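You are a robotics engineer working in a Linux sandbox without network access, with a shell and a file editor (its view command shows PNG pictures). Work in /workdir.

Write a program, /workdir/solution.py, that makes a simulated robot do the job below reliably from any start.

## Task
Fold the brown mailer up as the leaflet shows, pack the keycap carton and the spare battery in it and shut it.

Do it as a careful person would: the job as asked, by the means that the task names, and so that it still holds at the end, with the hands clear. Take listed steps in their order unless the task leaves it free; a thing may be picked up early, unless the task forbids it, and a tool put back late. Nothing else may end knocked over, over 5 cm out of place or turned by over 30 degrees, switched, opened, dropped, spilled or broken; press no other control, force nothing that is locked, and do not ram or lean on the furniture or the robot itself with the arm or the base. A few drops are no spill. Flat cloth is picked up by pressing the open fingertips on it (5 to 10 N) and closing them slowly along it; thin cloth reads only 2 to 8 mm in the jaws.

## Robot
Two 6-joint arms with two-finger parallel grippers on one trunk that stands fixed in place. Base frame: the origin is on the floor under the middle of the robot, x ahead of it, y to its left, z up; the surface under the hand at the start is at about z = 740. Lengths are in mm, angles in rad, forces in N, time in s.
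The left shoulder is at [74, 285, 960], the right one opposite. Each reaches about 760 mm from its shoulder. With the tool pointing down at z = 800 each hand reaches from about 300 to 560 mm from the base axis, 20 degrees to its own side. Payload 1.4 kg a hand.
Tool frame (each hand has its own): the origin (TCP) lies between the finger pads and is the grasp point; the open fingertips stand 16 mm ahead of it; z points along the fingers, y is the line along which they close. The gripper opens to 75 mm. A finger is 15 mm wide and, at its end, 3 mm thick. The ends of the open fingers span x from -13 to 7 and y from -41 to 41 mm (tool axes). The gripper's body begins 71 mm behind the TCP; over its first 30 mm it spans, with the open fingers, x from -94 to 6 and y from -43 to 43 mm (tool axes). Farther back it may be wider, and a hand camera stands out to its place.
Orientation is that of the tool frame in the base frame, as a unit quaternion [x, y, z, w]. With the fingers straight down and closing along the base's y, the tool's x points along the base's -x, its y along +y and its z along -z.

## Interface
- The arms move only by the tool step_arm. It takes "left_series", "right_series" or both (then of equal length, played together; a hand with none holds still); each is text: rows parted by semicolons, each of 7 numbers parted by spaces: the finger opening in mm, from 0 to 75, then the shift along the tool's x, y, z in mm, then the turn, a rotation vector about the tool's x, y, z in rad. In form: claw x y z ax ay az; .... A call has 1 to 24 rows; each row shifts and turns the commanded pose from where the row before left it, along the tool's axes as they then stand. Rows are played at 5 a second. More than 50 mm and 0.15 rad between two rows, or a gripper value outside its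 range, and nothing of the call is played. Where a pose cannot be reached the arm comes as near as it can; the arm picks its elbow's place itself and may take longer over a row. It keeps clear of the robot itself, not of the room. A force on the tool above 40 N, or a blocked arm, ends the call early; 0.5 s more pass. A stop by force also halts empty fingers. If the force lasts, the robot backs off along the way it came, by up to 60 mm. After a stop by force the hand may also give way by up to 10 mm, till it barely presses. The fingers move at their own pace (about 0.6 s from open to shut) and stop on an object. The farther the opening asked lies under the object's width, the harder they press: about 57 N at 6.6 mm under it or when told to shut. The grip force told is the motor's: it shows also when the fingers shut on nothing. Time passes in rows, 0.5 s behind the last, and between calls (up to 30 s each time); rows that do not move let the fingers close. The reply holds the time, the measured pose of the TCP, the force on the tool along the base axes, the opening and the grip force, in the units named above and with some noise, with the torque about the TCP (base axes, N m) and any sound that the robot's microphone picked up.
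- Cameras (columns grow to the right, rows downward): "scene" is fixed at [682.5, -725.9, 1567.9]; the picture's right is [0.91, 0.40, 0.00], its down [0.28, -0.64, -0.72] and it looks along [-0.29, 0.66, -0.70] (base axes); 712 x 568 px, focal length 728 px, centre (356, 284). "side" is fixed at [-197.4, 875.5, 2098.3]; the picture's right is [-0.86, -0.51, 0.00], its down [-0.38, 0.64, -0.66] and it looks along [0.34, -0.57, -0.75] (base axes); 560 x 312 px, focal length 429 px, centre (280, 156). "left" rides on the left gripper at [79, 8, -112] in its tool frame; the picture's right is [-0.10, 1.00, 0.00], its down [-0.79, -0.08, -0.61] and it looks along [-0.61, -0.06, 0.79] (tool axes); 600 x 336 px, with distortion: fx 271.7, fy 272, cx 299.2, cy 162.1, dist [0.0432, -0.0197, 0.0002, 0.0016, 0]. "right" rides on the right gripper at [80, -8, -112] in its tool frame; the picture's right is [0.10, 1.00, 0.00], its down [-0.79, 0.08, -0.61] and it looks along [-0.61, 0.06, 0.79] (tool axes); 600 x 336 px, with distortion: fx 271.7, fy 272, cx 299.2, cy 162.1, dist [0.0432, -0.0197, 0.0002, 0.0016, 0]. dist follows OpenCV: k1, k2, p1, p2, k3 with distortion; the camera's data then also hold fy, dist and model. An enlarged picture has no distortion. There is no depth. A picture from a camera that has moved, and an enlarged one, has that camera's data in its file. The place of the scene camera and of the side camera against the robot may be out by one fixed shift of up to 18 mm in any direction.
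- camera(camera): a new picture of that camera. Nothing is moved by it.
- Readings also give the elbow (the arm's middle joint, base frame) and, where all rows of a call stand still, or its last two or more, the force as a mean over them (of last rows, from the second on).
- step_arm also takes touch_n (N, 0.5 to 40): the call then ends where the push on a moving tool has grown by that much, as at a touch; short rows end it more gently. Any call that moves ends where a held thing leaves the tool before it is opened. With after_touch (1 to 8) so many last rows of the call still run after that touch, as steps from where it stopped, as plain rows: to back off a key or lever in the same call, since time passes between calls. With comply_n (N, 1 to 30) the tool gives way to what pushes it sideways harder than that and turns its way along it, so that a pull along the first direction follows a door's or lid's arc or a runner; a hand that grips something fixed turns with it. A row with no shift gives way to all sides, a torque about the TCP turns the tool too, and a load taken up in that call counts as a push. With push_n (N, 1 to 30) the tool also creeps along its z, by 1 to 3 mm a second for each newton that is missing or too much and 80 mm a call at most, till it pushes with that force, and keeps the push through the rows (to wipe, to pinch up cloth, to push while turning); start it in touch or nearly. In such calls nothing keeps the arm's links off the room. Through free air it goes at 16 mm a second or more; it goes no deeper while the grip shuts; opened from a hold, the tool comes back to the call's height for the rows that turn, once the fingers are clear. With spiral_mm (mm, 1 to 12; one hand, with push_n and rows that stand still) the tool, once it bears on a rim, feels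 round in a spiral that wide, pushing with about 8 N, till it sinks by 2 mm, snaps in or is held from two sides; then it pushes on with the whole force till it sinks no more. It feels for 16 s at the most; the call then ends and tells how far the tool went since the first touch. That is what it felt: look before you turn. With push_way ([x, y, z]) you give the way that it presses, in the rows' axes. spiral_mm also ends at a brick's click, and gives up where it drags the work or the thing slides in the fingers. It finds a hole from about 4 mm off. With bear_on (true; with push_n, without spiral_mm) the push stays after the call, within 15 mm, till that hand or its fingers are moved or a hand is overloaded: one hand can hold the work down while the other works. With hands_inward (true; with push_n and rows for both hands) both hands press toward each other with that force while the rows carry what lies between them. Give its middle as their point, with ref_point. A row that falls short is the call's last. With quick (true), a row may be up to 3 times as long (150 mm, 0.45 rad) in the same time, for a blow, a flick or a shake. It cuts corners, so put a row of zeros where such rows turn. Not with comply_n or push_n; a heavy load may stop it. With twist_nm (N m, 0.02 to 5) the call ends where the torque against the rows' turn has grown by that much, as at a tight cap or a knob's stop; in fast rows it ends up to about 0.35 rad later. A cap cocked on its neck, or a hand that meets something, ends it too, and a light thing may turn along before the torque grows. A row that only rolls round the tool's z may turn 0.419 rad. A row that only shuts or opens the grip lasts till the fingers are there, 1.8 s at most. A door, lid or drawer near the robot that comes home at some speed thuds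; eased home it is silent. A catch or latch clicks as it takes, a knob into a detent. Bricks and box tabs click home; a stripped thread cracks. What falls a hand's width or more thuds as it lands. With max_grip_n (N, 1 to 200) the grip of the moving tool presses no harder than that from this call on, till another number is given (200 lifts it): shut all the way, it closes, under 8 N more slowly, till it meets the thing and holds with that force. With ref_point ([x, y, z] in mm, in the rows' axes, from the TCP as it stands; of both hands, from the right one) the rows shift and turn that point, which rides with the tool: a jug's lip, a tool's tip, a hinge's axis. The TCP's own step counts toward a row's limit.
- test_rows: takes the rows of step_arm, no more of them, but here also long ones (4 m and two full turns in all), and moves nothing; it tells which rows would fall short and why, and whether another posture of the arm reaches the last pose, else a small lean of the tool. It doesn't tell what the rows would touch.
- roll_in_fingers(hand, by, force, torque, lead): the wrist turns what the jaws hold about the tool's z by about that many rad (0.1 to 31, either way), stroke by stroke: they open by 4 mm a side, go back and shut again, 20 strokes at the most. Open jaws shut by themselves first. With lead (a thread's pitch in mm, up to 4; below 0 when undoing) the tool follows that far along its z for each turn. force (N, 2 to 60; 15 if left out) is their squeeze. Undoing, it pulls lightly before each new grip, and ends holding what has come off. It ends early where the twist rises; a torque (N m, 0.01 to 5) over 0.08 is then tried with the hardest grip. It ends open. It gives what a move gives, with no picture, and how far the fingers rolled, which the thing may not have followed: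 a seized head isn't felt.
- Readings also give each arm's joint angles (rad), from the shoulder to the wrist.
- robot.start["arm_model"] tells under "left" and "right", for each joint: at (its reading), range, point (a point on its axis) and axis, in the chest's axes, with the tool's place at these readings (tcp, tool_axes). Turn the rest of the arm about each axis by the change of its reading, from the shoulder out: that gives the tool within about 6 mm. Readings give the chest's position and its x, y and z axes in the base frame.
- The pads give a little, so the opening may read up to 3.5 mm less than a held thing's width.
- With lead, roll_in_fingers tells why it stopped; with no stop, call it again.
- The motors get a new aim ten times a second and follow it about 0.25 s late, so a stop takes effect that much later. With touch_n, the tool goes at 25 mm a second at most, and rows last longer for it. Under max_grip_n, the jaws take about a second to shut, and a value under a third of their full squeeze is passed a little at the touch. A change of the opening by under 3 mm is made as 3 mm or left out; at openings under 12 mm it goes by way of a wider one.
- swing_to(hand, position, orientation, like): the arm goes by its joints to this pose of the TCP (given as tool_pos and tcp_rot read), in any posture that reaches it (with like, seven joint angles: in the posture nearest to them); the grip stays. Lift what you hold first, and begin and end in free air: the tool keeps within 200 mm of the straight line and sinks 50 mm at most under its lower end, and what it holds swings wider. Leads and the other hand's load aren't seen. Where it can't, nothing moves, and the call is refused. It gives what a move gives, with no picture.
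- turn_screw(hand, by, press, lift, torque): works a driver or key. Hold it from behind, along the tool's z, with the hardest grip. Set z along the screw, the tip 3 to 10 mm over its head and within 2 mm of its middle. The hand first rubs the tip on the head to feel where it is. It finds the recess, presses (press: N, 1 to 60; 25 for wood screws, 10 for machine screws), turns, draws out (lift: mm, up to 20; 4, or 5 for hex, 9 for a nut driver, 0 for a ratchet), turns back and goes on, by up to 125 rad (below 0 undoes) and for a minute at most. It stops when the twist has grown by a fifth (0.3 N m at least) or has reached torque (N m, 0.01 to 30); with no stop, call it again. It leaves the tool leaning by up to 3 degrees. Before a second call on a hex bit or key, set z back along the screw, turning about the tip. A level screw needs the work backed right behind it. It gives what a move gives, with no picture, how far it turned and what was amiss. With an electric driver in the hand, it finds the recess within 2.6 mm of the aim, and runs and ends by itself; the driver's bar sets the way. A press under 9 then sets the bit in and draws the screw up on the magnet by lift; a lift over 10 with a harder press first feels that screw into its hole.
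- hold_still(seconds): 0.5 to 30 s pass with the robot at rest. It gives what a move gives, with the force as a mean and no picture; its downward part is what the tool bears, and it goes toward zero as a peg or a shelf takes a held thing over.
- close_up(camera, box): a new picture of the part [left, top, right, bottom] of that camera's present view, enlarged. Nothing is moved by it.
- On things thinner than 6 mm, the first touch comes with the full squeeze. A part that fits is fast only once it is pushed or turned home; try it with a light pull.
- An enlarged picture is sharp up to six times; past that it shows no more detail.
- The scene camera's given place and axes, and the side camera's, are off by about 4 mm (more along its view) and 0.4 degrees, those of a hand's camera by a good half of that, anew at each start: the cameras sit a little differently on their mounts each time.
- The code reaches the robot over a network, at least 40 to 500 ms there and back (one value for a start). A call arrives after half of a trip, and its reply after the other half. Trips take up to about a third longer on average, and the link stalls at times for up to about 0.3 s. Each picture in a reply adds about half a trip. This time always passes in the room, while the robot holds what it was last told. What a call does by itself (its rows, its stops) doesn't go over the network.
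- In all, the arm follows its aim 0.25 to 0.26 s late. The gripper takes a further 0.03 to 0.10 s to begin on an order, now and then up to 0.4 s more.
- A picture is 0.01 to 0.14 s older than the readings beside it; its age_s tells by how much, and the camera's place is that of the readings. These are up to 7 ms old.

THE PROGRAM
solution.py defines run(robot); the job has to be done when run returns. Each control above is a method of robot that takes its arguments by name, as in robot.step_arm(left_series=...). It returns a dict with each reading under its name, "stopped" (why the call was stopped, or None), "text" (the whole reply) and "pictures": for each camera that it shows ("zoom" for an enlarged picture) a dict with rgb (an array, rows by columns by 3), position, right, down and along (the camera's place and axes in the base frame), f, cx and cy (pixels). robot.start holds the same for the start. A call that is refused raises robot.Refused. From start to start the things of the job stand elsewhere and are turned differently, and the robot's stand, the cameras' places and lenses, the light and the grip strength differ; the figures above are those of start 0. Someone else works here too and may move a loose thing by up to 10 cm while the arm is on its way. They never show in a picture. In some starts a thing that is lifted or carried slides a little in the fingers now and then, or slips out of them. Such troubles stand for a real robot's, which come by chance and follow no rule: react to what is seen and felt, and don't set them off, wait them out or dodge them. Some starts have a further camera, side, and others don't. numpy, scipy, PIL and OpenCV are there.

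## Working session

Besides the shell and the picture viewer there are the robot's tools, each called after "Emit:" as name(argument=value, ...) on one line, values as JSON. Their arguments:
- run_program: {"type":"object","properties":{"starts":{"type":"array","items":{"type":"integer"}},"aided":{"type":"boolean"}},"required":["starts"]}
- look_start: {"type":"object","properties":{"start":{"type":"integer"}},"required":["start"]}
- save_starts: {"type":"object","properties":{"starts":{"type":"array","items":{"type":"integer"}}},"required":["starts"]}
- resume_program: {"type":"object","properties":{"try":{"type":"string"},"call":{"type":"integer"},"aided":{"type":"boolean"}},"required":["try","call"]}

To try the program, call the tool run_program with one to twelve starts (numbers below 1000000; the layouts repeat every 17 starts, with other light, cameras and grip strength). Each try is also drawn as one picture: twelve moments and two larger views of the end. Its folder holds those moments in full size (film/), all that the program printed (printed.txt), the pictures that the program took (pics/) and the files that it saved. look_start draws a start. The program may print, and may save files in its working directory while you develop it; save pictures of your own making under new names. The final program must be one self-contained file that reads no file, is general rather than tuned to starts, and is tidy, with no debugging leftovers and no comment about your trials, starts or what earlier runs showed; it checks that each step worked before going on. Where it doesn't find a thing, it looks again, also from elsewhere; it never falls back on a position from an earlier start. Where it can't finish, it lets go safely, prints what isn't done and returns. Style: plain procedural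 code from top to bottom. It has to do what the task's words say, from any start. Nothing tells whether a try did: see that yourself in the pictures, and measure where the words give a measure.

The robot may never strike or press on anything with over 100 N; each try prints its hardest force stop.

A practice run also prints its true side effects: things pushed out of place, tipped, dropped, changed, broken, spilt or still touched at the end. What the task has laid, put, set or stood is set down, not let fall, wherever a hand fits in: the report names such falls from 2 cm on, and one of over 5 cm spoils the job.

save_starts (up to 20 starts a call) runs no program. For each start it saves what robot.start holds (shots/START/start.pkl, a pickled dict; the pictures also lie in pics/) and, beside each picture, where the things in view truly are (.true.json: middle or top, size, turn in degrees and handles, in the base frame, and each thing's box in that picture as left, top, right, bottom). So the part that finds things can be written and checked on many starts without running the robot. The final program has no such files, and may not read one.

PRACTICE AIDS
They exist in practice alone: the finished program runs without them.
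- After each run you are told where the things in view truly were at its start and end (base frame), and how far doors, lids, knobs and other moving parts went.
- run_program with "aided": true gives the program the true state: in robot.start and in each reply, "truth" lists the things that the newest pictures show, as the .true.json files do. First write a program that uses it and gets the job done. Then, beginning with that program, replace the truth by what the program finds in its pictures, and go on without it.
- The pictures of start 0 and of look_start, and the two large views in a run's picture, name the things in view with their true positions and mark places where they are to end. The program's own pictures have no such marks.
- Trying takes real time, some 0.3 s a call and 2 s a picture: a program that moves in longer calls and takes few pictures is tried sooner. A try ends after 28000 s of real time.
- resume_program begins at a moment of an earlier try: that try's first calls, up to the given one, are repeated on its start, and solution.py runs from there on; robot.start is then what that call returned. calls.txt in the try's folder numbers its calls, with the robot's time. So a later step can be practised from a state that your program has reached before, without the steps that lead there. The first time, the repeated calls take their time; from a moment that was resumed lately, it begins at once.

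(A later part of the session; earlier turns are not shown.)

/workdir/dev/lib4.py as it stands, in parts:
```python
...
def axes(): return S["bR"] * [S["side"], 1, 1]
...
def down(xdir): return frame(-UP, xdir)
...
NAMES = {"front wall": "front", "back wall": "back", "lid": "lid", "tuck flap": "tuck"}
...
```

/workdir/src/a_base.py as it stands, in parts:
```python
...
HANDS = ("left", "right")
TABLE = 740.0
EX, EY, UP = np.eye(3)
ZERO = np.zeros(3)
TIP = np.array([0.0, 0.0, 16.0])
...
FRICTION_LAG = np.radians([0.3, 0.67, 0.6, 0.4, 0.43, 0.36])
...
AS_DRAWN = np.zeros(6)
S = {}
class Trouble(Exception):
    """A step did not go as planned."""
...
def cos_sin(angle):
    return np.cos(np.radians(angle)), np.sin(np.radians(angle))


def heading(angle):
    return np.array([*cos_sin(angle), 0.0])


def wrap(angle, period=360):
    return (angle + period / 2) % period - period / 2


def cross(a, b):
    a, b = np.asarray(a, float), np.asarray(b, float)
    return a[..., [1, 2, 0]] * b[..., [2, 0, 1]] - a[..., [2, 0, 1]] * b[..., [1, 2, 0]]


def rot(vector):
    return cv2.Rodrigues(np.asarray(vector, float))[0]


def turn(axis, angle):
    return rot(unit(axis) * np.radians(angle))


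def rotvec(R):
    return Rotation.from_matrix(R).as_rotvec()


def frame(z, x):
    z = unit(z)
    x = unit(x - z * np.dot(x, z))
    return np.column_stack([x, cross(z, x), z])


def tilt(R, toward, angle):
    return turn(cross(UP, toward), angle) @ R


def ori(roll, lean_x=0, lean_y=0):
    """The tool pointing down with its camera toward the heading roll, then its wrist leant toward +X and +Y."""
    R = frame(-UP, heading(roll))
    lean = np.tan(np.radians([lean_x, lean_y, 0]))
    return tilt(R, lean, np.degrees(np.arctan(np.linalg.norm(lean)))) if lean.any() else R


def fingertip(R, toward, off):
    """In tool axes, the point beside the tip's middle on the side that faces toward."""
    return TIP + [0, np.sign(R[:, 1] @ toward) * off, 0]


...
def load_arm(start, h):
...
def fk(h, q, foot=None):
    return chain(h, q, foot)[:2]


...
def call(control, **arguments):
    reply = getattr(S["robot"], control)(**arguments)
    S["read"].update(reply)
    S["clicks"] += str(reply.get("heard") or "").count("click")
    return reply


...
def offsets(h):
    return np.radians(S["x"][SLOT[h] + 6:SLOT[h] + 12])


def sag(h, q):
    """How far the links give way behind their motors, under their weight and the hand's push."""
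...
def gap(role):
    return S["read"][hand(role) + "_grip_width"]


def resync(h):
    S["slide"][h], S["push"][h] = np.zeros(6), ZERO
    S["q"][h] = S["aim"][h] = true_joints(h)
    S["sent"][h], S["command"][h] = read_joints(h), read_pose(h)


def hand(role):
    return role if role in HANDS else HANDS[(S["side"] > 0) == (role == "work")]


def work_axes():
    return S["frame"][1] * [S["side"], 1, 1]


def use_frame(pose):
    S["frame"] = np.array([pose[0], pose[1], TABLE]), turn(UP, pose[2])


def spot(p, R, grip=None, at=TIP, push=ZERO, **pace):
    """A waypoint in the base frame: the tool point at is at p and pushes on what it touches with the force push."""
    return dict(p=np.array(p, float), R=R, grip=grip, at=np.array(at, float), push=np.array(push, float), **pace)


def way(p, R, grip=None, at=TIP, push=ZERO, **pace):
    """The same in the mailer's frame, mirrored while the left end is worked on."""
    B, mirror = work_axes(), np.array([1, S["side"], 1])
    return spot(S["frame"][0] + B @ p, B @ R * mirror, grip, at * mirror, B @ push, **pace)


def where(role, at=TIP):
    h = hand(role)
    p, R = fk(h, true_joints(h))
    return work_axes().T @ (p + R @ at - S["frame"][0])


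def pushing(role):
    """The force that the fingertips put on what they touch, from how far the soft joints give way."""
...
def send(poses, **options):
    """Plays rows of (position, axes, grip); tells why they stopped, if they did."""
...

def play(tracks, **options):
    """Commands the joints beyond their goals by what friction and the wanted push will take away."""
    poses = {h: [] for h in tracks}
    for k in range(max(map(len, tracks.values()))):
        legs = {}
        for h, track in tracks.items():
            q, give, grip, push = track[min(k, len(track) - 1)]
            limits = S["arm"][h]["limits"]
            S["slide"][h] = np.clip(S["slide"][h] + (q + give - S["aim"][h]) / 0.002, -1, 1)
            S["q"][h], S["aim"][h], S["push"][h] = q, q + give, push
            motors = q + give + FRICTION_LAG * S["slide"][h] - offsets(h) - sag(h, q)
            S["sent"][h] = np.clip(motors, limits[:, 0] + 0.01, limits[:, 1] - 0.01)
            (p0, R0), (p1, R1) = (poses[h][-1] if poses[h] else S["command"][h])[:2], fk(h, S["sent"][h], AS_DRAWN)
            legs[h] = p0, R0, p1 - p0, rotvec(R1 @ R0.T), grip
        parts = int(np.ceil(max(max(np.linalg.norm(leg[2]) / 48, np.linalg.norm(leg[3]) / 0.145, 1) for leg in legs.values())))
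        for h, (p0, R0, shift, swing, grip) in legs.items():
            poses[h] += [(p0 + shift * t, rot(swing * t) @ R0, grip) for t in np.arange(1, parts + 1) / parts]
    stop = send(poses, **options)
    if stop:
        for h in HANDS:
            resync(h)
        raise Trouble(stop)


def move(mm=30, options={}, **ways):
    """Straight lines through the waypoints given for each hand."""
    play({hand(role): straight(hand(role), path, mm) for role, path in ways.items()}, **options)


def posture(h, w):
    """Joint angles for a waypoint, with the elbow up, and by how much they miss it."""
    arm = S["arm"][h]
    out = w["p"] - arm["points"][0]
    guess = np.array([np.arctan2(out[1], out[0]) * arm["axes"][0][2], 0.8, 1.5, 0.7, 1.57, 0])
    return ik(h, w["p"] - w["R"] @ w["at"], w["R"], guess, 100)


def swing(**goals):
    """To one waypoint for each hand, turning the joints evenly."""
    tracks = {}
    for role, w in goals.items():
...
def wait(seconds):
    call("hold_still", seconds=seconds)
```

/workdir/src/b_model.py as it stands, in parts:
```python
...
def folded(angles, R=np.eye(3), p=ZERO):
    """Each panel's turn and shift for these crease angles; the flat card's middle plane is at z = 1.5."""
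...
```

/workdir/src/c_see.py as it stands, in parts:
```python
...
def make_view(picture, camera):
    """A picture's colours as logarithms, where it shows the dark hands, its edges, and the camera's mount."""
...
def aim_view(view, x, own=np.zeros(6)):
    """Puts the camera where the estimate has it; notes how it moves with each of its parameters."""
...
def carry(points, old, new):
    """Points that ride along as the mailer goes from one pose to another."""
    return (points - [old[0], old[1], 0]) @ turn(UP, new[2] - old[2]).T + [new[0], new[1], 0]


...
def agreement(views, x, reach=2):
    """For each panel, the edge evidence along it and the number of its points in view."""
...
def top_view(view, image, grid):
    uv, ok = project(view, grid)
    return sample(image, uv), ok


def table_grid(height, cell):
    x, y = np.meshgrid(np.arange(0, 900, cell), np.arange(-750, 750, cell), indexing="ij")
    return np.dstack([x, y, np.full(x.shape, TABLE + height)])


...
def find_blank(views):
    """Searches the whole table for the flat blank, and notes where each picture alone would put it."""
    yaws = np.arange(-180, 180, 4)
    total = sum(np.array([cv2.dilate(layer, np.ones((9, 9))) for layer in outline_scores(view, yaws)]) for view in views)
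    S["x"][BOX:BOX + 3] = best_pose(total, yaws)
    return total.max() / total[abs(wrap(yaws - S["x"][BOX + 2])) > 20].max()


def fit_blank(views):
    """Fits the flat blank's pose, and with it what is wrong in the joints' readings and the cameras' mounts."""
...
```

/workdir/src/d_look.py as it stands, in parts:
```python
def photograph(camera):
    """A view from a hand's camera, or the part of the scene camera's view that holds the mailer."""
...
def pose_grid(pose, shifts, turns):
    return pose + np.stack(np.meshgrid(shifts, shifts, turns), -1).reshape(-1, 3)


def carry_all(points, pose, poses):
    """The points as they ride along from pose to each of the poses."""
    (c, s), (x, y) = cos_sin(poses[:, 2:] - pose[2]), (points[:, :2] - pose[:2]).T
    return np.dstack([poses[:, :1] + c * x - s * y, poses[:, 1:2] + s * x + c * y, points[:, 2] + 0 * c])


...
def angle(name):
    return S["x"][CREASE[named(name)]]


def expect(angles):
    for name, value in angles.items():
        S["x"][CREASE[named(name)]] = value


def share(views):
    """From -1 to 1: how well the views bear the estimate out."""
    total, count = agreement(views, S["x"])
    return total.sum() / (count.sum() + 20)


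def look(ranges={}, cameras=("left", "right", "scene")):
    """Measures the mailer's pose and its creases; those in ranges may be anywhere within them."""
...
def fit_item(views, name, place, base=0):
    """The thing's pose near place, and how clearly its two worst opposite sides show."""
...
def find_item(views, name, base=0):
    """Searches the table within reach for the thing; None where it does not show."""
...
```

View /workdir/pics/v.png

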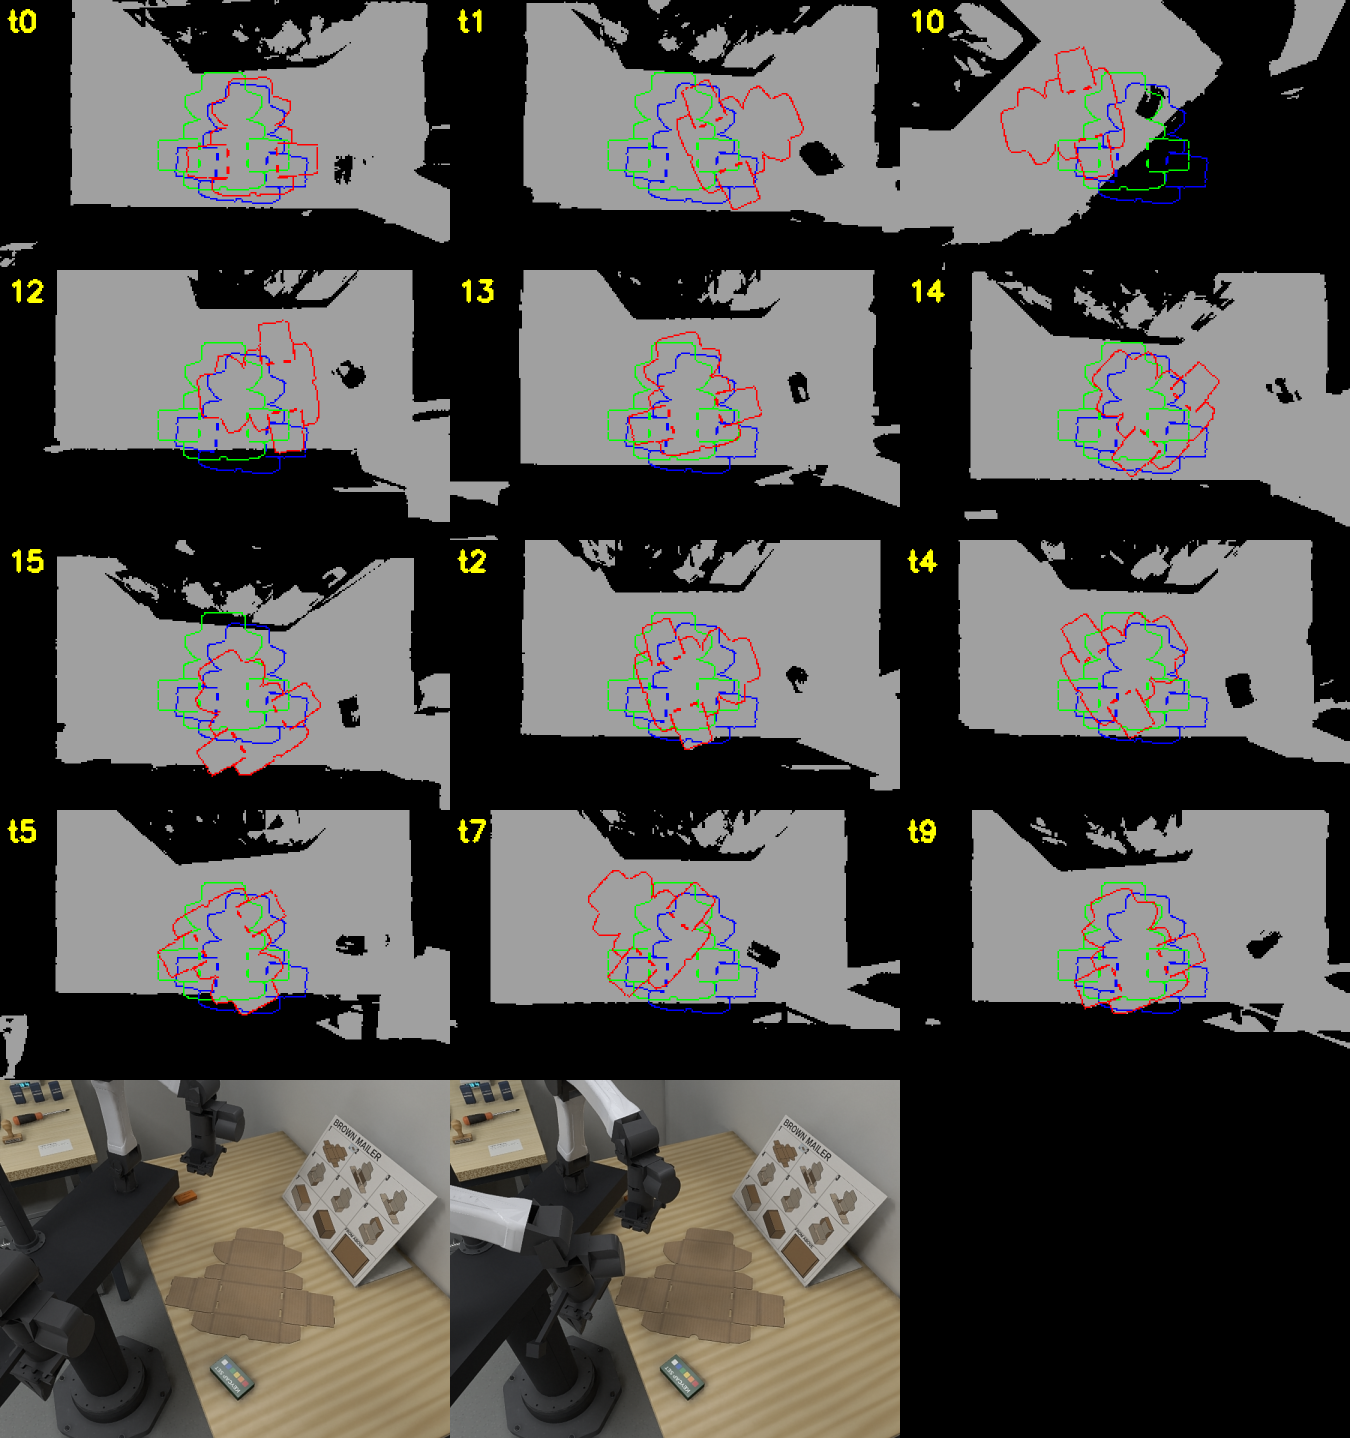

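```bash
cd /workdir && python3 - <<'E'
s=open('src/a_base.py').read()
a=s.index('def play(tracks'); b=s.index('def move(mm=30')
s=s[:a]+'''def play(tracks, **options):
    """Commands the joints beyond their goals by what friction and the wanted push will take away."""
    count, poses = max(map(len, tracks.values())), {h: [] for h in tracks}
    idle = {h: [(S["q"][h], S["aim"][h] - S["q"][h], S["grip"][h], S["push"][h])] for h in HANDS}
    rows = [{h: track[min(k, len(track) - 1)] for h, track in {**idle, **tracks}.items()} for k in range(count)]
    for row in rows:
        legs = {}
        for h in tracks:
            (q, give, grip, push), limits = row[h], S["arm"][h]["limits"]
            S["slide"][h] = np.clip(S["slide"][h] + (q + give - S["aim"][h]) / 0.002, -1, 1)
            S["q"][h], S["aim"][h], S["push"][h] = q, q + give, push
            motors = q + give + FRICTION_LAG * S["slide"][h] - offsets(h) - sag(h, q)
            S["sent"][h] = np.clip(motors, limits[:, 0] + 0.01, limits[:, 1] - 0.01)
            (p0, R0), (p1, R1) = (poses[h][-1] if poses[h] else S["command"][h])[:2], fk(h, S["sent"][h], AS_DRAWN)
            legs[h] = p0, R0, p1 - p0, rotvec(R1 @ R0.T), grip
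        parts = int(np.ceil(max(max(np.linalg.norm(leg[2]) / 48, np.linalg.norm(leg[3]) / 0.145, 1) for leg in legs.values())))
        for h, (p0, R0, shift, swing, grip) in legs.items():
            poses[h] += [(p0 + shift * t, rot(swing * t) @ R0, grip) for t in np.arange(1, parts + 1) / parts]
    stop = send(poses, **options)
    if stop:
        for h in HANDS:
            resync(h)
        count = np.argmin([sum(np.linalg.norm(row[h][0] - S["q"][h]) for h in HANDS) for row in rows])
    S["trail"] += rows[:count]
    if stop and "held thing" in stop and not S["carrying"]:
        play({h: [row[h] for row in rows[count:]] for h in HANDS}, **options)
    elif stop:
        raise Trouble(stop)


def back_out():
    """Both hands go back along the way they came since their last rest, without pushing."""
    rows = [{h: (S["q"][h], None, S["grip"][h]) for h in HANDS}]
    for row in S["trail"][::-1]:
        if any(abs(row[h][0] - rows[-1][h][0]).max() > 0.02 or abs(row[h][2] - rows[-1][h][2]) > 5 for h in HANDS):
            rows.append(row)
    play({h: [(row[h][0], np.zeros(6), row[h][2], ZERO) for row in rows] for h in HANDS}, max_grip_n=200)


'''+s[b:]
open('src/a_base.py','w').write(s)
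E
cat > src/e_table.py <<'E'
# ---------------------------------------------------------------- the table, and sliding the mailer on it

MIDDLE = np.array([0.0, 55.0, 0.0])
OUTLINE = np.c_[RIM[::4, 1:3], 0 * RIM[::4, 0]]


def map_table(views):
    """Notes for each place how far it is from the table's end, and from what stands on its far side."""
    grid, wood, seen = table_grid(0, 5), 0, 0
    for view in views:
        tint, ok = top_view(view, view["tint"], grid)
        wood, seen = wood + ok * (tint > 0.75 * np.median(view["tint"][(view["tint"] > 0.3) & ~view["dark"]])), seen + ok
    _, patch, stats, _ = cv2.connectedComponentsWithStats(((wood <= seen / 2) | (wood < 2)).astype(np.uint8))
    free = (patch == 0) | (stats[patch, cv2.CC_STAT_AREA] < 600)
    for name, mask in (("support", free), ("room", free | (grid[..., 0] < 560))):
        S[name] = 5 * cv2.distanceTransform(mask.astype(np.uint8), cv2.DIST_L2, 5)


def margin(name, points):
    cells = np.clip(np.round((points[..., :2] + [0, 750]) / 5).astype(int), 0, np.array(S[name].shape) - 1)
    return S[name][cells[..., 0], cells[..., 1]]


def work_place(wanted, borne):
    """The pose nearest to the wanted one at which the table bears these points of the mailer."""
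    poses = pose_grid(np.array(wanted, float), np.arange(-100, 101, 5), np.arange(-15, 16, 5))
    lacking = np.maximum(15 - margin("support", carry_all(np.c_[borne, np.zeros(len(borne))], ZERO, poses)), 0).sum(1)
    return poses[(np.linalg.norm((poses - wanted) * [2, 1, 4], axis=1) + 20 * lacking).argmin()]


def next_stroke(pose, goal):
    """The next pose on the way: the blank is turned where there is room for it, a part of the turn at a time."""
    here, there = carry(MIDDLE, ZERO, pose), carry(MIDDLE, ZERO, goal)
    left = wrap(goal[2] - pose[2])
    if abs(left) > 20:
        places = table_grid(-TABLE, 10).reshape(-1, 3)
        lacking = 3 * np.maximum(250 - margin("room", places), 0) + 10 * np.maximum(100 - margin("support", places), 0)
        there = places[(np.linalg.norm(places - there, axis=1) + lacking).argmin()]
        left *= (np.linalg.norm(there - here) < 50) / np.ceil(abs(left) / 40)
    middle = here + (there - here) / np.ceil(np.linalg.norm(there - here) / 160 + 1e-6)
    return np.r_[(middle - turn(UP, pose[2] + left) @ MIDDLE)[:2], pose[2] + left]


def swept_places(pose, goals):
    """Where the blank's outline passes on its way through the goals."""
    poses = [pose]
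    for goal in goals:
        for _ in range(8):
            poses += list(np.linspace(poses[-1], next_stroke(poses[-1], goal), 5))
    return carry_all(OUTLINE, ZERO, np.array(poses)).reshape(-1, 3)


def slide_points(pose, goal, panels):
    """For each hand a point of the flat card to press on: far apart, over the table and within easy reach."""
    flat = cv2.erode(FACES[[NAMES.index(name) for name in panels]].max(0), np.ones((35, 35)))
    rows, columns = np.nonzero(flat[::5, ::5])
    points = np.c_[5 * columns - 230, 5 * rows - 130, np.full(len(rows), TABLE + 2)]
    path, chosen = carry_all(points, ZERO, np.linspace(pose, goal, 5)), {}
    for h, out in zip(HANDS, (1, -1)):
        far = np.maximum(np.linalg.norm(path[..., :2] - S["arm"][h]["points"][0, :2], axis=2) - 420, 0)
        awkward = far + np.maximum(260 - path[..., 0], 0) + 4 * np.maximum(20 - margin("support", path), 0)
        chosen[h] = points[(out * path[..., 1] - 3 * awkward).min(0).argmax()]
    return chosen


def slide_stroke(goal, panels, press=6):
    """Both hands press on the card and slide it to the goal."""
    pose = S["x"][BOX:BOX + 3].copy()
    steps = np.linspace(pose, goal, int(np.linalg.norm((goal - pose) * [1, 1, 3]) / 12) + 4)
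    ways = {}
    for (h, point), out in zip(slide_points(pose, goal, panels).items(), (1, -1)):
        R, path = ori(90 * out, 0, 20 * out), carry_all(point[None], ZERO, steps)[:, 0]
        ways[h] = [spot(path[0] + 60 * UP, R, 0), spot(path[0] + 10 * UP, R), spot(path[0], R, mm=5), spot(path[0], R, push=-press * UP)]
        for a, b in zip(path, path[1:]):
            ways[h].append(spot(b, R, push=press * (0.45 * (b - a) / (np.linalg.norm(b - a) + 0.1) - UP), rows=1))
        ways[h] += [dict(ways[h][-1], rows=2), spot(path[-1], R, push=-press * UP), spot(path[-1], R), spot(path[-1] + 60 * UP, R)]
    swing(**{h: path[0] for h, path in ways.items()})
    for part in (slice(1, 4), slice(4, None)):
        move(**{h: path[part] for h, path in ways.items()})


def slide_mailer(goal, panels):
    for _ in range(12):
        pose = S["x"][BOX:BOX + 3]
        if np.linalg.norm(pose[:2] - goal[:2]) < 8 and abs(wrap(pose[2] - goal[2])) < 2.5:
            return
        aim = next_stroke(pose, goal)
        slide_stroke(aim, panels)
        S["x"][BOX:BOX + 3] = aim
        use_frame([*aim[:2], -90] if abs(wrap(aim[2] + 90)) > 15 else aim)
        rest()
        look()


E
cat > src/f_fold.py <<'E'
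# ---------------------------------------------------------------- folding

def rest():
    """Both hands go to where they are clear of the mailer and their cameras see it."""
    move(work=[way([115, -20, 145], ori(-15, 14, -5), 0)], hold=[way([-115, -20, 145], ori(195, -14, -5), 0)])
    S["trail"] = []


def hold_down(p, R, above=90):
    """The holding hand's way down onto the point p, on which it then presses."""
    S["hold"] = way(p, R)
    return [way(p + above * UP, R, 0), way(p + 10 * UP, R), way(p, R, mm=5), brace(ZERO)]


def brace(push, rows=4):
    return dict(S["hold"], push=work_axes() @ push - 16 * UP, rows=rows)


def let_go(above=90):
    return [dict(S["hold"], p=S["hold"]["p"] + z * UP) for z in (0, 12, above)]


def panel(name, **angles):
    """The turn and shift of a wall or the lid in the mailer's frame."""
    return folded({**{crease: angle(crease) for crease in ("front", "back", "lid")}, **angles})[name]


def swung(out, angle):
    """Directions along and across a flap that points out when flat and is raised by angle."""
    c, s = cos_sin(angle)
    return out * c + UP * s, UP * c - out * s


def edge_way(flap, angle, press, lift, rock=24, yaw=4, deep=0, beyond=0, z=0, down=0, grip=62, back=7, **pace):
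    """The outer finger's pad against a flap's far edge, pressing toward the crease and lifting."""
    out, along = flap["out"], flap["along"]
    R = turn(cross(out, along), yaw) @ tilt(tilt(frame(-UP, along), along, rock), out, back)
    radial, across = swung(out, angle)
    return way(flap["crease"] + z * UP + radial * (flap["reach"] + beyond), R, grip, fingertip(R, out, grip / 2) + [6.5, 0, -deep],
               across * lift - radial * press - UP * down, on_pad=True, **pace)


def catch_edge(flap, press):
    """Presses the pad against the flat card's edge and rocks it, so that the edge rides up onto the pad."""
    touch = edge_way(flap, 0, 0, 0, 0, -9, beyond=8, z=-3, mm=4)
    move(work=[edge_way(flap, 0, 0, 0, 0, -9, beyond=10, z=6), touch])
    z = where("work", touch["at"])[2] - 0.5
    move(hold=[brace(flap["out"] * press / 2, 6)],
         work=[edge_way(flap, 0, 0, 0, 0, -9, beyond=6, z=z, rows=1), edge_way(flap, 0, 3, 0, 0, -9, z=z, down=1, rows=3),
               edge_way(flap, 0, press, 0, 0, -9, z=z, down=1.5, rows=3)])
    move(work=[edge_way(flap, 0, press, 0, 24, -9, z=z, down=3, rows=8)])
    move(work=[edge_way(flap, 0, press, 0, z=z, down=2, rows=5)])


def raise_front(attempt):
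    flap = dict(crease=np.array([55, -54, 0]), out=-EY, along=EX, reach=60)
    holding = hold_down(np.array([-14, 38, 2]), tilt(ori(-107), [-1, 0.3, 0], 35), 50)
    if angle("front") < 15:
        swing(hold=holding[0], work=edge_way(flap, 0, 0, 0, 0, -9, beyond=10, z=35))
        move(hold=holding[1:])
        catch_edge(flap, 8)
        move(work=[edge_way(flap, 6, 8, 1.8, deep=5, rows=3), edge_way(flap, 16, 8, 4.4, deep=5, rows=3),
                   edge_way(flap, 30, 7, 4.6, deep=5, rows=4), edge_way(flap, 55, 4, 4.6, 26, 0, 8, rows=5)])
        expect({"front": 50})
        look({"front": (0, 75)}, ["work"])
        if angle("front") < 30:
            raise Trouble("the front wall's edge slipped off the finger")
    else:
        behind = min(angle("front") - 10, 55)
        swing(hold=holding[0], work=edge_way(flap, behind, 0, 0, 26, 0, 8, 8, z=50))
        move(hold=holding[1:], work=[edge_way(flap, behind, 0, 0, 26, 0, 8, 8, mm=10), edge_way(flap, 55, 2, 4.6, 26, 0, 10, mm=5)])
    R = ori(0, 30, -5)

    def over(angle, r, push=0, grip=34, mm=8):
        radial, across = swung(-EY, angle)
        return way([63, -54, 0] + r * radial, R, grip, fingertip(R, -EY, grip / 2) + 6 * EX, push * across, mm=mm, on_pad=True)

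    move(hold=[brace(-3 * EY)], work=[edge_way(flap, 70, 1, 4.5, 28, 0, 14, grip=55, mm=5), over(90, 46, 5, 40)])
    move(work=[over(120, 50, 5), over(144, 52, 10)])
    wait(12)
    move(hold=[brace(ZERO)], work=[over(130, 52, 2), over(100, 52), over(80, 52), over(80, 100, mm=20)])
    move(hold=let_go(), work=[way([150, -20, 120], R)])
    expect({"front": 82})


def lid_height():
    Q, t = panel("lid")
    return (Q @ [80, 212, 1.5] + t)[2]


def raise_back(attempt):
    out, along = heading(70.4), heading(-19.6)
    point, leant, upright = np.array([-8, -16, 2]), ori(180, -20, -26), ori(180, -20, -5)
    holding = [way(point + [0, 3, 10], upright), way(point + [0, 0, 8], leant)] + hold_down(point, leant)[2:]
    R = tilt(tilt(frame(-UP, along), along, 10), out, 5)
    pad = fingertip(R, out, 31) + 6 * EX

    def edge(off, z, press=0, down=0, **pace):
        return way([96, 207, z] + out * off, R, 62, pad, -out * press - UP * down, **pace)

    def lift(angle, x, r, press=0, push=0, z=0, mm=8):
        radial, across = swung(EY, angle)
        return way([x, 54, z] + r * radial, R, 62, pad, push * across - press * (radial + 0.35 * EX), mm=mm)

    def under(angle, x, r, press=0, push=0, z=0, R=ori(0, 35, 22), mm=12):
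        radial, across = swung(EY, angle)
        return way([x, 54, z] + r * radial, R, 0, fingertip(R, -EY, 2.5), push * across - press * radial, mm=mm)

    swing(hold=way(point + [-25, 5, 80], upright, 0), work=way([170, 120, 110], R, 0))
    move(hold=holding)
    if lid_height() < 12:
        move(work=[edge(8, 35), edge(8, 6), edge(8, -1, mm=4), edge(-1, -1, mm=4)])
        move(hold=[brace(2 * out)], work=[edge(-2, -1, 3, 7, rows=4), edge(-2, -1, 5, 2, rows=3), edge(-2, -1, 5, rows=2)])
        move(work=[lift(angle, 95, 150, 4.8, 1.7, -1, 4) for angle in (10, 22, 35)])
        move(hold=[brace(ZERO)], work=[lift(22, 95, 153, 1, 0.5, -2), lift(15, 98, 160), lift(15, 108, 165)])
        expect({"back": 8})
        look({"back": (0, 24)}, ["work"])
        if lid_height() < 8:
            raise Trouble("the lid's edge slipped off the finger")
    low, start = tilt(frame(-UP, along), along, 35), np.clip(angle("back") - 12, 8, 55)
    stages = [(25, 83, 156, 4, 1.5, -16, low, 6), (45, 83, 154, 3, 1.5, -16, low, 8), (60, 83, 152, 2, 1.5, -16, low),
              (75, 83, 135, 1, 1.5, 0, ori(0, 35, 0)), (90, 83, 130, 1, 1.5), (105, 80, 115, 1, 1.7), (115, 70, 85, 1, 2.3),
              (122, 62, 55, 1, 3.5), (142, 62, 55, 0, 10)]
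    move(work=[under(start + 12, 110 + 1.4 * (start - 8), 180, R=low, mm=20), under(start, 105, 170, z=-16, R=low, mm=15),
               under(start, 85, 160, z=-16, R=low, mm=8), under(start, 83, 158, 4, z=-16, R=low, mm=8)])
    move(work=[under(*stage) for stage in stages if stage[0] > start])
    wait(12)
    move(work=[under(125, 62, 55, 0, 2, mm=8), under(95, 62, 55, mm=8), under(60, 62, 55, mm=15), under(60, 170, 60, mm=40),
               way([190, 50, 70], ori(0, 35, 0)), way([180, -10, 110], ori(0, 25, -8))])
    move(hold=[S["hold"], way(point + [0, 3, 8], leant), way([-30, -5, 10], ori(180, -25, -10)), way([-60, -5, 90], ori(180, -25, -10))])
    expect({"back": 82, "lid": -18})


# For each ear: its angle, how far out and up it is pushed, the hand's lean toward X and Y, and the push.
EAR_STROKES = {
    "back": [(-14, 95, 22, 28, 18), (-38, 46, 18, 28, 22), (-10, 38, 18, 28, 25, 1), (35, 37, 18, 34, 10, 2),
             (80, 37, 18, 35, -10, 2.3), (120, 37, 18, 30, -20, 2.3), (155, 37, 18, 30, -28, 2.3)],
    "front": [(-22, 95, 30, 30, -5), (-42, 48, 20, 30, -10), (-10, 38, 18, 30, -18, 1), (35, 37, 18, 34, -12, 2),
              (80, 37, 18, 35, 0, 2.3), (120, 37, 18, 35, 10, 2.3), (155, 37, 18, 35, 14, 2.3)]}
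EAR_FOLDED = 80


def fold_ears(attempt):
    def behind(wall, angle, r, up, lean_x, lean_y, push=0):
        (Q, t), (radial, across) = panel(wall), swung(EX, angle)
        point = [85, (54 + up) * (1 if wall == "back" else -1), 1.5] + r * radial
        return way(Q @ point + t, ori(-160, lean_x, lean_y), 0, push=push * Q @ across)

    move(hold=hold_down(np.array([-46, -3, 2]), ori(180, -20, -8)),
         work=[way([180, -10, 110], ori(-30, 25, -8)), way([200, 0, 70], ori(-100, 25, 0)), way([190, 30, 45], ori(-160, 28, 10))])
    for wall, strokes in EAR_STROKES.items():
        if angle(wall + " ear") < EAR_FOLDED:
            move(work=[behind(wall, *stroke) for stroke in strokes[:2]])
            move(10, work=[behind(wall, *stroke) for stroke in strokes[2:]])
            wait(4 + 6 * attempt)
            move(14, work=[behind(wall, *stroke[:5]) for stroke in strokes[5:3:-1]]
                 + [behind(wall, 60, 60, 25, *strokes[4][3:5]), behind(wall, 35, 100, 40, *strokes[4][3:5])])
            expect({wall + " ear": 86})
    move(hold=let_go(), work=[way([190, -30, 100], ori(-90, 25, 0)), way([170, -10, 110], ori(0, 25, -8))])


def straighten_walls():
    """Folding the ears has bent both walls outward; this pushes them upright again."""
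    def wing(back, x=100, off=5, push=0):
        Q, t = panel("lid", back=back)
        return way(Q @ [x, 205, 1.5] + t + [0, off, -18], ori(0, 35, 5), 0, push=-push * EY)

    def front(angle, r, off, push=0, x=60):
        radial, across = swung(-EY, angle)
        return way([x, -54, 1.5] + r * radial + off * across, ori(0, 35, -8), 0, push=push * across)

    if angle("back") < 82:
        now = angle("back")
        move(work=[way([200, 40, 110], ori(0, 35, 5)), wing(now, 190, 25), wing(now, 100, 25)])
        move(12, work=[wing(now), wing(max(now, 78), push=0.5), wing(92, push=1.5), wing(75), wing(75, 190)])
        expect({"back": 83})
    if angle("front") < 82:
        move(work=[way([190, -20, 90], ori(0, 35, -8)), front(55, 55, -8, x=140), front(55, 50, -8)])
        move(12, work=[front(75, 48, -6, 1), front(90, 48, -6, 3), front(60, 50, -8), front(55, 55, -8, x=140)])
        expect({"front": 85})
    move(work=[way([200, -30, 100], ori(0, 35, -8))])


def lift_side_flap():
    flap = dict(crease=np.array([88.3, -8, 0]), out=EX, along=-EY, reach=127)
    move(work=[edge_way(flap, 0, 0, 0, 0, -9, beyond=10, z=45)])
    catch_edge(flap, 6)
    move(work=[edge_way(flap, 4, 5, 0.8, deep=5, rows=3), edge_way(flap, 14, 4, 1.4, deep=5, rows=4),
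               edge_way(flap, 30, 3, 1.5, deep=5, rows=5), edge_way(flap, 55, 1.5, 1.5, 26, 0, 10, rows=6)])
    expect({"outer": 45, "top": 12, "inner": 10})
    look({"outer": (0, 66)}, ["work"])
    if angle("outer") < 25:
        raise Trouble("the side flap's edge slipped off the finger")
    move(hold=[brace(EX)], work=[edge_way(flap, 85, 0, 1.5, 26, 0, 14, -3, back=12, rows=6)])
    move(15, work=[edge_way(flap, 65, 0, 0, 26, 0, 14, -1, back=12), edge_way(flap, 50, 0, 0, 26, 0, 0, 23, back=12)])
    expect({"outer": 37, "top": 2, "inner": 1})


def inner_finger(x, z, lean, grip=0, push=ZERO):
    R = ori(-90, lean, -25)
    return way([x, 4, z], R, grip, fingertip(R, -EX, grip / 2), push, on_pad=True)


def roll_side_wall():
    """The fingers push the side flap upright; then, opening, they roll its end over and down."""
    def outside(angle, r, lean, push=0):
        radial, across = swung(EX, angle)
        return inner_finger(*([88.3, 0, 1.5] + r * radial - 4 * across)[::2], lean, 0, push * across)

    def rolled(angle, lean, grip, push_x, push_z):
        radial, across = swung(EX, 90 + angle)
        point = [88.3 - 6.8 * angle / 150, 0, 62.5] + 45 * radial - 2 * across
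        return inner_finger(*point[::2], lean, grip, np.array([push_x, 0, push_z]))

    now = angle("outer")
    move(work=[way([215, 0, 130], ori(-90, 25, -25), 0), outside(now - 22, 135, 28), outside(now - 14, 105, 28)])
    move(12, work=[outside(now, 105, 28, 1), outside(70, 105, 25, 1.6), outside(90, 106, 22, 2)])
    move(10, work=[rolled(20, 18, 12, -3.3, -1.2), rolled(45, 14, 45, -2.5, -2.5), rolled(65, 12, 64, -1.5, -3.2), rolled(90, 12, 62, 0, -3.5)])
    move(8, work=[rolled(105, 11, 56, -1, -3.4), rolled(120, 10, 50, -1.5, -3), rolled(135, 9, 42, -2, -2.5), rolled(150, 8, 32, -2.5, -2)])


def lock_side_wall():
    """Pinches the rolled wall together and presses it down with the palm, so that its tabs click into the floor."""
    R = ori(-90, 1, -25)

    def palm(z, push, grip=9, **pace):
        return way([85, -20, z], ori(-90, 0, -43), grip, [6, 0, -56], -push * UP, **pace)

    move(5, work=[way([75, 4, 10], R, 31, push=[-2, 0, -1]), way([85, 4, 8.5], R, 0, rows=4), way([85, 4, 8.5], R, rows=5)])
    move(work=[way([85, 4, 8.5], R, 9, rows=4)])
    move(work=[palm(72, 0, mm=7), palm(64, 4, rows=3), palm(64, 15, rows=6), palm(64, 15, rows=2)])
    move(hold=[brace(ZERO, 6)], work=[palm(66, 0, rows=6), palm(66, 0, 30, rows=2), way([85, 0, 90], R, 30)])
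    expect({"outer": 90, "top": 90, "inner": 90, "front ear": 90, "back ear": 90, "front": 90, "back": 89})


def build_side(attempt):
    move(hold=hold_down(np.array([-28, 0, 2]), ori(180, -32, -3)), work=[way([180, -10, 130], ori(0, 25, -8))])
    if angle("outer") < 20:
        straighten_walls()
        lift_side_flap()
    roll_side_wall()
    lock_side_wall()
    move(hold=let_go(), work=[way([140, -10, 120], ori(-45, 20, -15), 0)])


E
cat > src/g_pack.py <<'E'
# ---------------------------------------------------------------- packing

PACKER = {"battery": "left", "carton": "right"}


def from_above(name):
    """The tool's axes for a grasp across the thing; the battery is taken with a lean that later clears the lid."""
    h, pose, options = PACKER[name], S[name], []
    for end in (heading(pose[2]), -heading(pose[2])):
        R = tilt(frame(-UP, end), end, 22 * (name == "battery"))
        q, miss = posture(h, spot([*pose[:2], TABLE], R))
        options.append((abs(q[5]) + miss + max(0, 230 - pose[0] - 150 * end[0]) / 30, R))
    return min(options, key=lambda option: option[0])[1]


def look_around(name):
    """Looks for a thing over its hand's half of the table."""
    h, views = PACKER[name], []
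    out = 1 if h == "left" else -1
    for x, y, roll in ((350, 170, 90), (330, 330, 90), (300, 300, 180), (420, 200, 0)):
        swing(**{h: spot([x, y * out, TABLE + 200], ori(roll * out), 0)})
        views += [photograph(h), make_view(call("camera", camera="scene")["pictures"]["scene"], "scene")]
        pose = find_item(views, name)
        if pose is not None:
            return pose
    raise Trouble("the %s is nowhere to be seen" % name)


def locate(name):
    """Brings the open hand over the thing and measures where it lies now; gives the tool's axes."""
    h = PACKER[name]
    for _ in range(4):
        R, believed = from_above(name), S[name]
        swing(**{h: spot([*believed[:2], TABLE + 85], R, 75)})
        views = [photograph(h)]
        S[name], clarity = fit_item(views, name, believed)
        if clarity < 0.45:
            S[name] = find_item(views, name)
            S[name] = look_around(name) if S[name] is None else S[name]
        elif np.linalg.norm(S[name][:2] - believed[:2]) < 15 and abs(wrap(S[name][2] - believed[2], 180)) < 15:
            return from_above(name)
    raise Trouble("the %s does not show clearly" % name)


def check_held(name):
    if abs(gap(PACKER[name]) + 1 - ITEMS[name][1]) > 4:
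        raise Trouble("the %s is not in the fingers" % name)


def pick_up(name):
    """Gives the height of the fingertips over the thing's underside."""
    h, R = PACKER[name], locate(name)
    z, place = 5 + 6.5 * abs(R[2, 0]), np.r_[S[name][:2], TABLE]
    move(**{h: [spot(place + 30 * UP, R, min(75, ITEMS[name][1] + 26)), spot(place + z * UP, R, mm=8)]})
    if where(h)[2] > z + 6:
        raise Trouble("a finger came down on the %s" % name)
    move(options=dict(max_grip_n=20), **{h: [spot(place + z * UP, R, 0, rows=7)]})
    S["carrying"] = name
    check_held(name)
    move(**{h: [spot(place + (z + 15) * UP, R, mm=5)]})
    check_held(name)
    return z


def set_down(name, place, R, lift):
    h = PACKER[name]
    move(**{h: [spot(place + 15 * UP, R, mm=15), spot(place, R, mm=6)]})
    check_held(name)
    S["carrying"] = None
    move(options=dict(max_grip_n=200), **{h: [spot(place, R, ITEMS[name][1] + 6, rows=4), spot(place + 35 * UP, R, mm=10), spot(place + lift, R)]})


def in_the_way(name, swept):
    return np.linalg.norm(swept[:, :2] - S[name][:2], axis=1).min() < ITEMS[name][0] / 2 + 35


def put_aside(name, swept):
    """Sets a thing down where the blank and the fingers will not come."""
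    h, out = PACKER[name], 1 if PACKER[name] == "left" else -1
    places = table_grid(0, 20).reshape(-1, 3)
    clear = np.linalg.norm(places[:, None, :2] - swept[::7, :2], axis=2).min(1)
    lacking = np.maximum(ITEMS[name][0] / 2 + 55 - clear, 0) + np.maximum(80 - margin("support", places), 0)
    place = places[(np.linalg.norm(places[:, :2] - [370, 330 * out], axis=1) + 10 * lacking).argmin()]
    z = pick_up(name)
    S[name] = np.r_[place[:2], 0]
    R = from_above(name)
    swing(**{h: spot(place + (z + 25) * UP, R)})
    set_down(name, place + z * UP, R, 100 * UP)
    locate(name)


def in_mailer(name):
    """The thing's X, Y and yaw in the mailer's frame."""
    pose = S["x"][BOX:BOX + 3]
    return np.r_[carry(np.r_[S[name][:2], 0], pose, ZERO)[:2], S[name][2] - pose[2]]


def pack(name):
    """The battery goes crosswise at the left end, the carton lengthwise beside it."""
    h, battery = PACKER[name], name == "battery"
    S["side"] = -1 if battery else 1
    x, y, R = (48, 4, ori(-90, -10, -22)) if battery else (in_mailer("battery")[0] + 70, 0, ori(0))
    z = pick_up(name) + 3 + 3 * battery
    move(**{h: [spot(np.r_[S[name][:2], TABLE + 45], fk(h, S["q"][h])[1])]})
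    swing(**{h: way([200, -10, 55], R)})
    move(**{h: [way([175, -10, 90], R), way([x, y - 4, 90], R)]})
    check_held(name)
    goal = way([x, y, z], R)
    set_down(name, goal["p"], goal["R"], work_axes() @ [0, -8, 90])
    S[name] = fit_item([photograph(h)], name, goal["p"], 3)[0]


E
cat > src/h_shut.py <<'E'
# ---------------------------------------------------------------- shutting

WING_FOLDED = 84


def fold_wing(attempt):
    """One finger of the open hand folds the wing far over, while the other one backs the lid."""
    (Q, t), (c, s), peak = panel("lid"), cos_sin(68), 157 + 4 * attempt

    def on_lid(x, z, grip, push=ZERO, up=44, yaw=15, back=0, **pace):
        R = Q @ turn(-EY, yaw) @ turn(-EX, back) @ frame([-s, -c, 0], np.array([c, -s, 0]))
        return way(Q @ [x, 115 + up, 1.5 + z] + t, R, grip, fingertip(R, Q[:, 2], grip / 2), Q @ push, on_pad=True, **pace)

    def behind(angle, grip, push, off, skew=0, r=40, **more):
        radial, across = swung(EX, angle)
        point = 76.7 * EX + r * radial - off * across
        return on_lid(point[0], point[2], grip, push * swung(EX, angle + skew)[1], **more)

    def braced(*ways):
        ways = [dict(w, rows=w.get("rows", 4)) for w in ways]
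        move(work=ways, hold=[brace(-(work_axes().T @ w["push"]) * [0.8, 0.8, 0] - UP, w["rows"]) for w in ways])

    move(hold=hold_down(np.array([-6, -8, 19]), ori(180, -30, -16), 75), work=[way([200, 0, 130], ori(0, 35, -5), 50)])
    move(work=[on_lid(175, 10, 50, up=90, yaw=30), on_lid(160, -15, 50, up=65, yaw=30, back=12), on_lid(122, -22, 50, yaw=30, back=12, mm=15)])
    braced(behind(0, 50, 1, 11, 45, 43, yaw=30, back=12, rows=2), behind(18, 50, 4, 4, 40, yaw=30, back=12),
           behind(35, 50, 4.2, 3, 30, yaw=30, back=12), behind(55, 50, 4, 3, 20, yaw=25, back=8))
    grip, tip = 52 * cos_sin(peak - 15)[1] + 3, 52 * swung(EX, peak)[0]
    braced(behind(90, 54, 3.8, 1.5), behind(120, 50, 4, 1.5, -20, up=48), on_lid(43, 33, grip + 4, [-3.5, 0, -1], 52),
           on_lid(69.7 + tip[0], tip[2] - 0.5, grip, [-1.5, 0, 0], 55, rows=3))
    wait(3)
    braced(on_lid(45, 44, 56, up=55), on_lid(75, 54, 62, up=55, rows=3))
    move(work=[on_lid(110, 58, 62, up=58), on_lid(165, 50, 62, up=85)])
    move(hold=let_go(75), work=[way([200, 0, 130], ori(0, 35, -5), 0)])
    expect({"wing": 87, "lid": angle("lid") - 1})


def astride(opening, tuck, on_tuck, on_lid, tuck_torque=0.2, lid_torque=0.18, up=0, off=0, ahead=0, lean=55, **pace):
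    """One fingertip on the tuck and one on the lid, which stands open by opening; the torques (N m) bend their creases."""
    (along_lid, across_lid), (along_tuck, across_tuck) = swung(-EY, opening), swung(-EY, opening - tuck)
    hinge = np.array([18, 54, 62.5])
    front = hinge + 105 * along_lid + on_tuck * along_tuck + 1.5 * across_tuck
    span, z = hinge + on_lid * along_lid + (1.5 + off) * across_lid - front, ori(0, lean, -3)[:, 2]
    span[0] = -(span @ z) / z[0]
    R, grip = frame(z, cross(-span, z)), min(75, np.linalg.norm(span))
    first = 1000 * tuck_torque / on_tuck
    second = max(0, 1000 * lid_torque - first * (on_tuck + 105 * cos_sin(tuck)[0])) / on_lid
    return way(front + [0, -ahead, up], R, grip, fingertip(R, -EY, grip / 2) + 6.5 * EX,
               -first * across_tuck - second * across_lid, on_pad=True, **pace)


def fold_tuck():
    """The left hand pinches the tuck and bends it forward; the right hand takes it over."""
    (c, s), opening = cos_sin(48), 90 - angle("lid")
    square = frame([-s, -c, 0], np.array([c, -s, 0]))

    def pinch(tuck, grip, down=0, back=0, out=0, lean=0, r=33, more=0, **pace):
        poses = folded(dict(back=90, lid=90 - opening - more, tuck=tuck))
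        Q, t = poses["tuck"]
        at = TIP + square.T @ (out * square[:, 2] - r * EY)
        return way(Q @ [27, 220, 1.5] + t, Q @ turn(EX, lean) @ square, grip, at, poses["lid"][0] @ [0, -down, -back], **pace)

    S["side"] = -1
    reach = [way([150, -10, 170], ori(0, 40, -10), 50), pinch(0, 50, out=90, lean=15), pinch(0, 50, lean=8, mm=15)]
    bend = [pinch(25, 0, 6, 1.5, rows=4), pinch(60, 0, 6, 1.5, rows=6), pinch(97, 0, 6, 1.5, more=2, rows=6)]
    ease, leave = [pinch(97, 0, 2, more=2, rows=5)], [pinch(97, 18, more=2, rows=4), pinch(97, 18, r=65, out=12, more=2, mm=12),
                                                     pinch(85, 18, r=70, out=40, more=2)]
    move(left=reach, right=[way([-200, 0, 200], ori(180, -40, -10), 50)])
    move(left=[pinch(8, 0, rows=5), pinch(8, 0, rows=3)])
    if not 1 < gap("left") < 4:
        raise Trouble("the tuck is not between the fingers")
    move(left=bend)
    S["side"], opening = 1, opening + 2
    move(right=[astride(opening, 97, 44, 100, 0, 0, 50, 16, 15), astride(opening, 97, 44, 100, 0, 0, 35, 16), astride(opening, 97, 44, 100, 0, 0, 10, 16, mm=15)])
    move(right=[astride(opening, 100, 44, 92, 0.17, 0, off=12, rows=5)], left=ease)
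    move(left=leave)
    move(8, right=[astride(109, 112, 42, 78, lid_torque=0, off=2)])
    move(left=[way([-200, -10, 120], ori(180, -40, -10), 75)])


def shut_lid(attempt):
    fold_tuck()
    for stage in ((97, 112, 42, 70), (80, 112, 42, 56), (62, 112, 42, 42)):
        move(10, work=[astride(*stage)])
    move(10, work=[astride(48, 113, 42, 36, lean=50), astride(37, 116, 42, 34, lean=45), astride(28, 113, 40, 32, 0.15, lean=45)])
    R = ori(0, 45, -3)

    def on_lid(y, opening, push, **pace):
        along, across = swung(-EY, opening)
        return way([14, y, 64 + (54 - y) * along[2] / -along[1]], R, 75, fingertip(R, EY, 37.5) + 6.5 * EX, -push * across, on_pad=True, **pace)

    move(6, work=[on_lid(22, 20, 6), on_lid(10, 10, 5), on_lid(-10, 0, 6), on_lid(-10, 0, 10)])
    wait(5)
    move(work=[on_lid(-10, 0, 0), on_lid(-10, 50, 0, mm=10)])
    expect({"lid": 90, "tuck": 90, "left wing": 90, "right wing": 90})


E
cat > src/i_run.py <<'E'
# ---------------------------------------------------------------- the job

SURVEY = [([330, -40, 210], (0, 0, 0)), ([300, -70, 200], (-90, 0, 5)), ([130, -80, 200], (-90, 0, 0)), ([150, 0, 170], (0, 10, 0)),
          ([150, 50, 150], (45, 15, 5)), ([170, -10, 110], (0, 35, 0)), ([130, -70, 130], (-45, 20, -20)), ([110, -20, 150], (-150, 25, -5))]
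WALLS = {"front": (0, 111), "back": (0, 111), "lid": (-45, 21)}


def begin(robot):
    S.update(robot=robot, read=dict(robot.start), arm={h: load_arm(robot.start, h) for h in HANDS}, x=FIRST_GUESS.copy(),
             clicks=0, side=1, trail=[], carrying=None, q={}, aim={}, sent={}, slide={}, push={}, command={})
    S["grip"], S["scene"] = {h: gap(h) for h in HANDS}, make_view(robot.start["pictures"]["scene"], "scene")
    for h in HANDS:
        resync(h)


def survey():
    """Finds the blank, the table and the things, and calibrates the arms and cameras on the blank's outline."""
    for _ in range(3):
        views = []
        use_frame([370, 0, -90])
        for i, (p, lean) in enumerate(SURVEY):
            goals = {}
            for S["side"] in (-1, 1):
                goals[hand("work")] = way(p, ori(*lean), 0)
            swing(**goals)
            views += [photograph(h) for h in HANDS]
            if i in (0, 3):
                views.append(make_view(call("camera", camera="scene")["pictures"]["scene"], "scene"))
        good = views
        for _ in range(2):
            S["x"], S["doubt"] = FIRST_GUESS.copy(), np.diag(FIRST_DOUBT ** 2)
            find_blank([aim_view(view, S["x"]) for view in good][2:7])
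            fit_blank(good)
            count, good = len(good), [view for view in good if share([view]) > 0.12 or agreement([view], S["x"])[1].sum() < 30]
            if len(good) == count or len(good) < 14:
                break
        for h in HANDS:
            resync(h)
        if len(good) >= 14:
            break
    else:
        raise Trouble("the flat mailer was not found")
    map_table(views)
    rest()
    for name in ITEMS:
        S[name] = find_item(views, name)
        if S[name] is None:
            S[name] = look_around(name)
            rest()


def achieve(task, step, lacking, ranges, tries=3, tolerance=0):
    """Does a step until the pictures show that nothing is lacking."""
    for attempt in range(tries):
        if lacking() <= 0:
            return
        try:
            step(attempt)
        except Trouble as trouble:
            print("%s: %s" % (task, trouble))
            back_out()
        rest()
        look(ranges)
    if lacking() > tolerance:
        raise Trouble("could not " + task)


def do_job():
    survey()
    first = work_place([338, -60, -95], [(-14, 38), (-8, -16), (0, 0)])
    second = work_place([378, 0, -90], [(-85, -25), (85, -25), (-85, 25), (85, 25)])
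    swept = swept_places(S["x"][BOX:BOX + 3], [first, second])
    for name in ITEMS:
        if in_the_way(name, swept):
            put_aside(name, swept)
            rest()
    look()
    slide_mailer(first, NAMES)
    achieve("fold the front wall", raise_front, lambda: 72 - angle("front"), {"front": WALLS["front"]}, 4, 10)
    achieve("fold the back wall", raise_back, lambda: 72 - angle("back"), WALLS, 4, 10)
    slide_mailer(second, ["left inner", "left top", "left outer", "right inner", "right top", "right outer"])
    for S["side"] in (1, -1):
        achieve("fold the ears", fold_ears, lambda: EAR_FOLDED - min(angle("front ear"), angle("back ear")),
                {"front": (48, 99), "back": (48, 99), "lid": WALLS["lid"], "front ear": (0, 120), "back ear": (0, 120)}, 3, 15)
    for S["side"] in (1, -1):
        clicks = S["clicks"]
        achieve("lock the side wall", build_side, lambda: 2 + clicks - S["clicks"],
                {"lid": WALLS["lid"], "outer": (0, 96), "top": (0, 102), "inner": (0, 102)})
    for name in ITEMS:
        pack(name)
        rest()
        look()
    for S["side"] in (1, -1):
        achieve("fold the lid's wing", fold_wing, lambda: WING_FOLDED - angle("wing"), {"lid": WALLS["lid"], "wing": (0, 120)}, 3, 4)
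    achieve("shut the lid", shut_lid, lambda: 85 - angle("lid"), {"lid": (-30, 93), "tuck": (0, 111)}, 1)


def run(robot):
    begin(robot)
    try:
        do_job()
    except Trouble as trouble:
        print("Not finished:", trouble)
E
```

```text
(no output)
```

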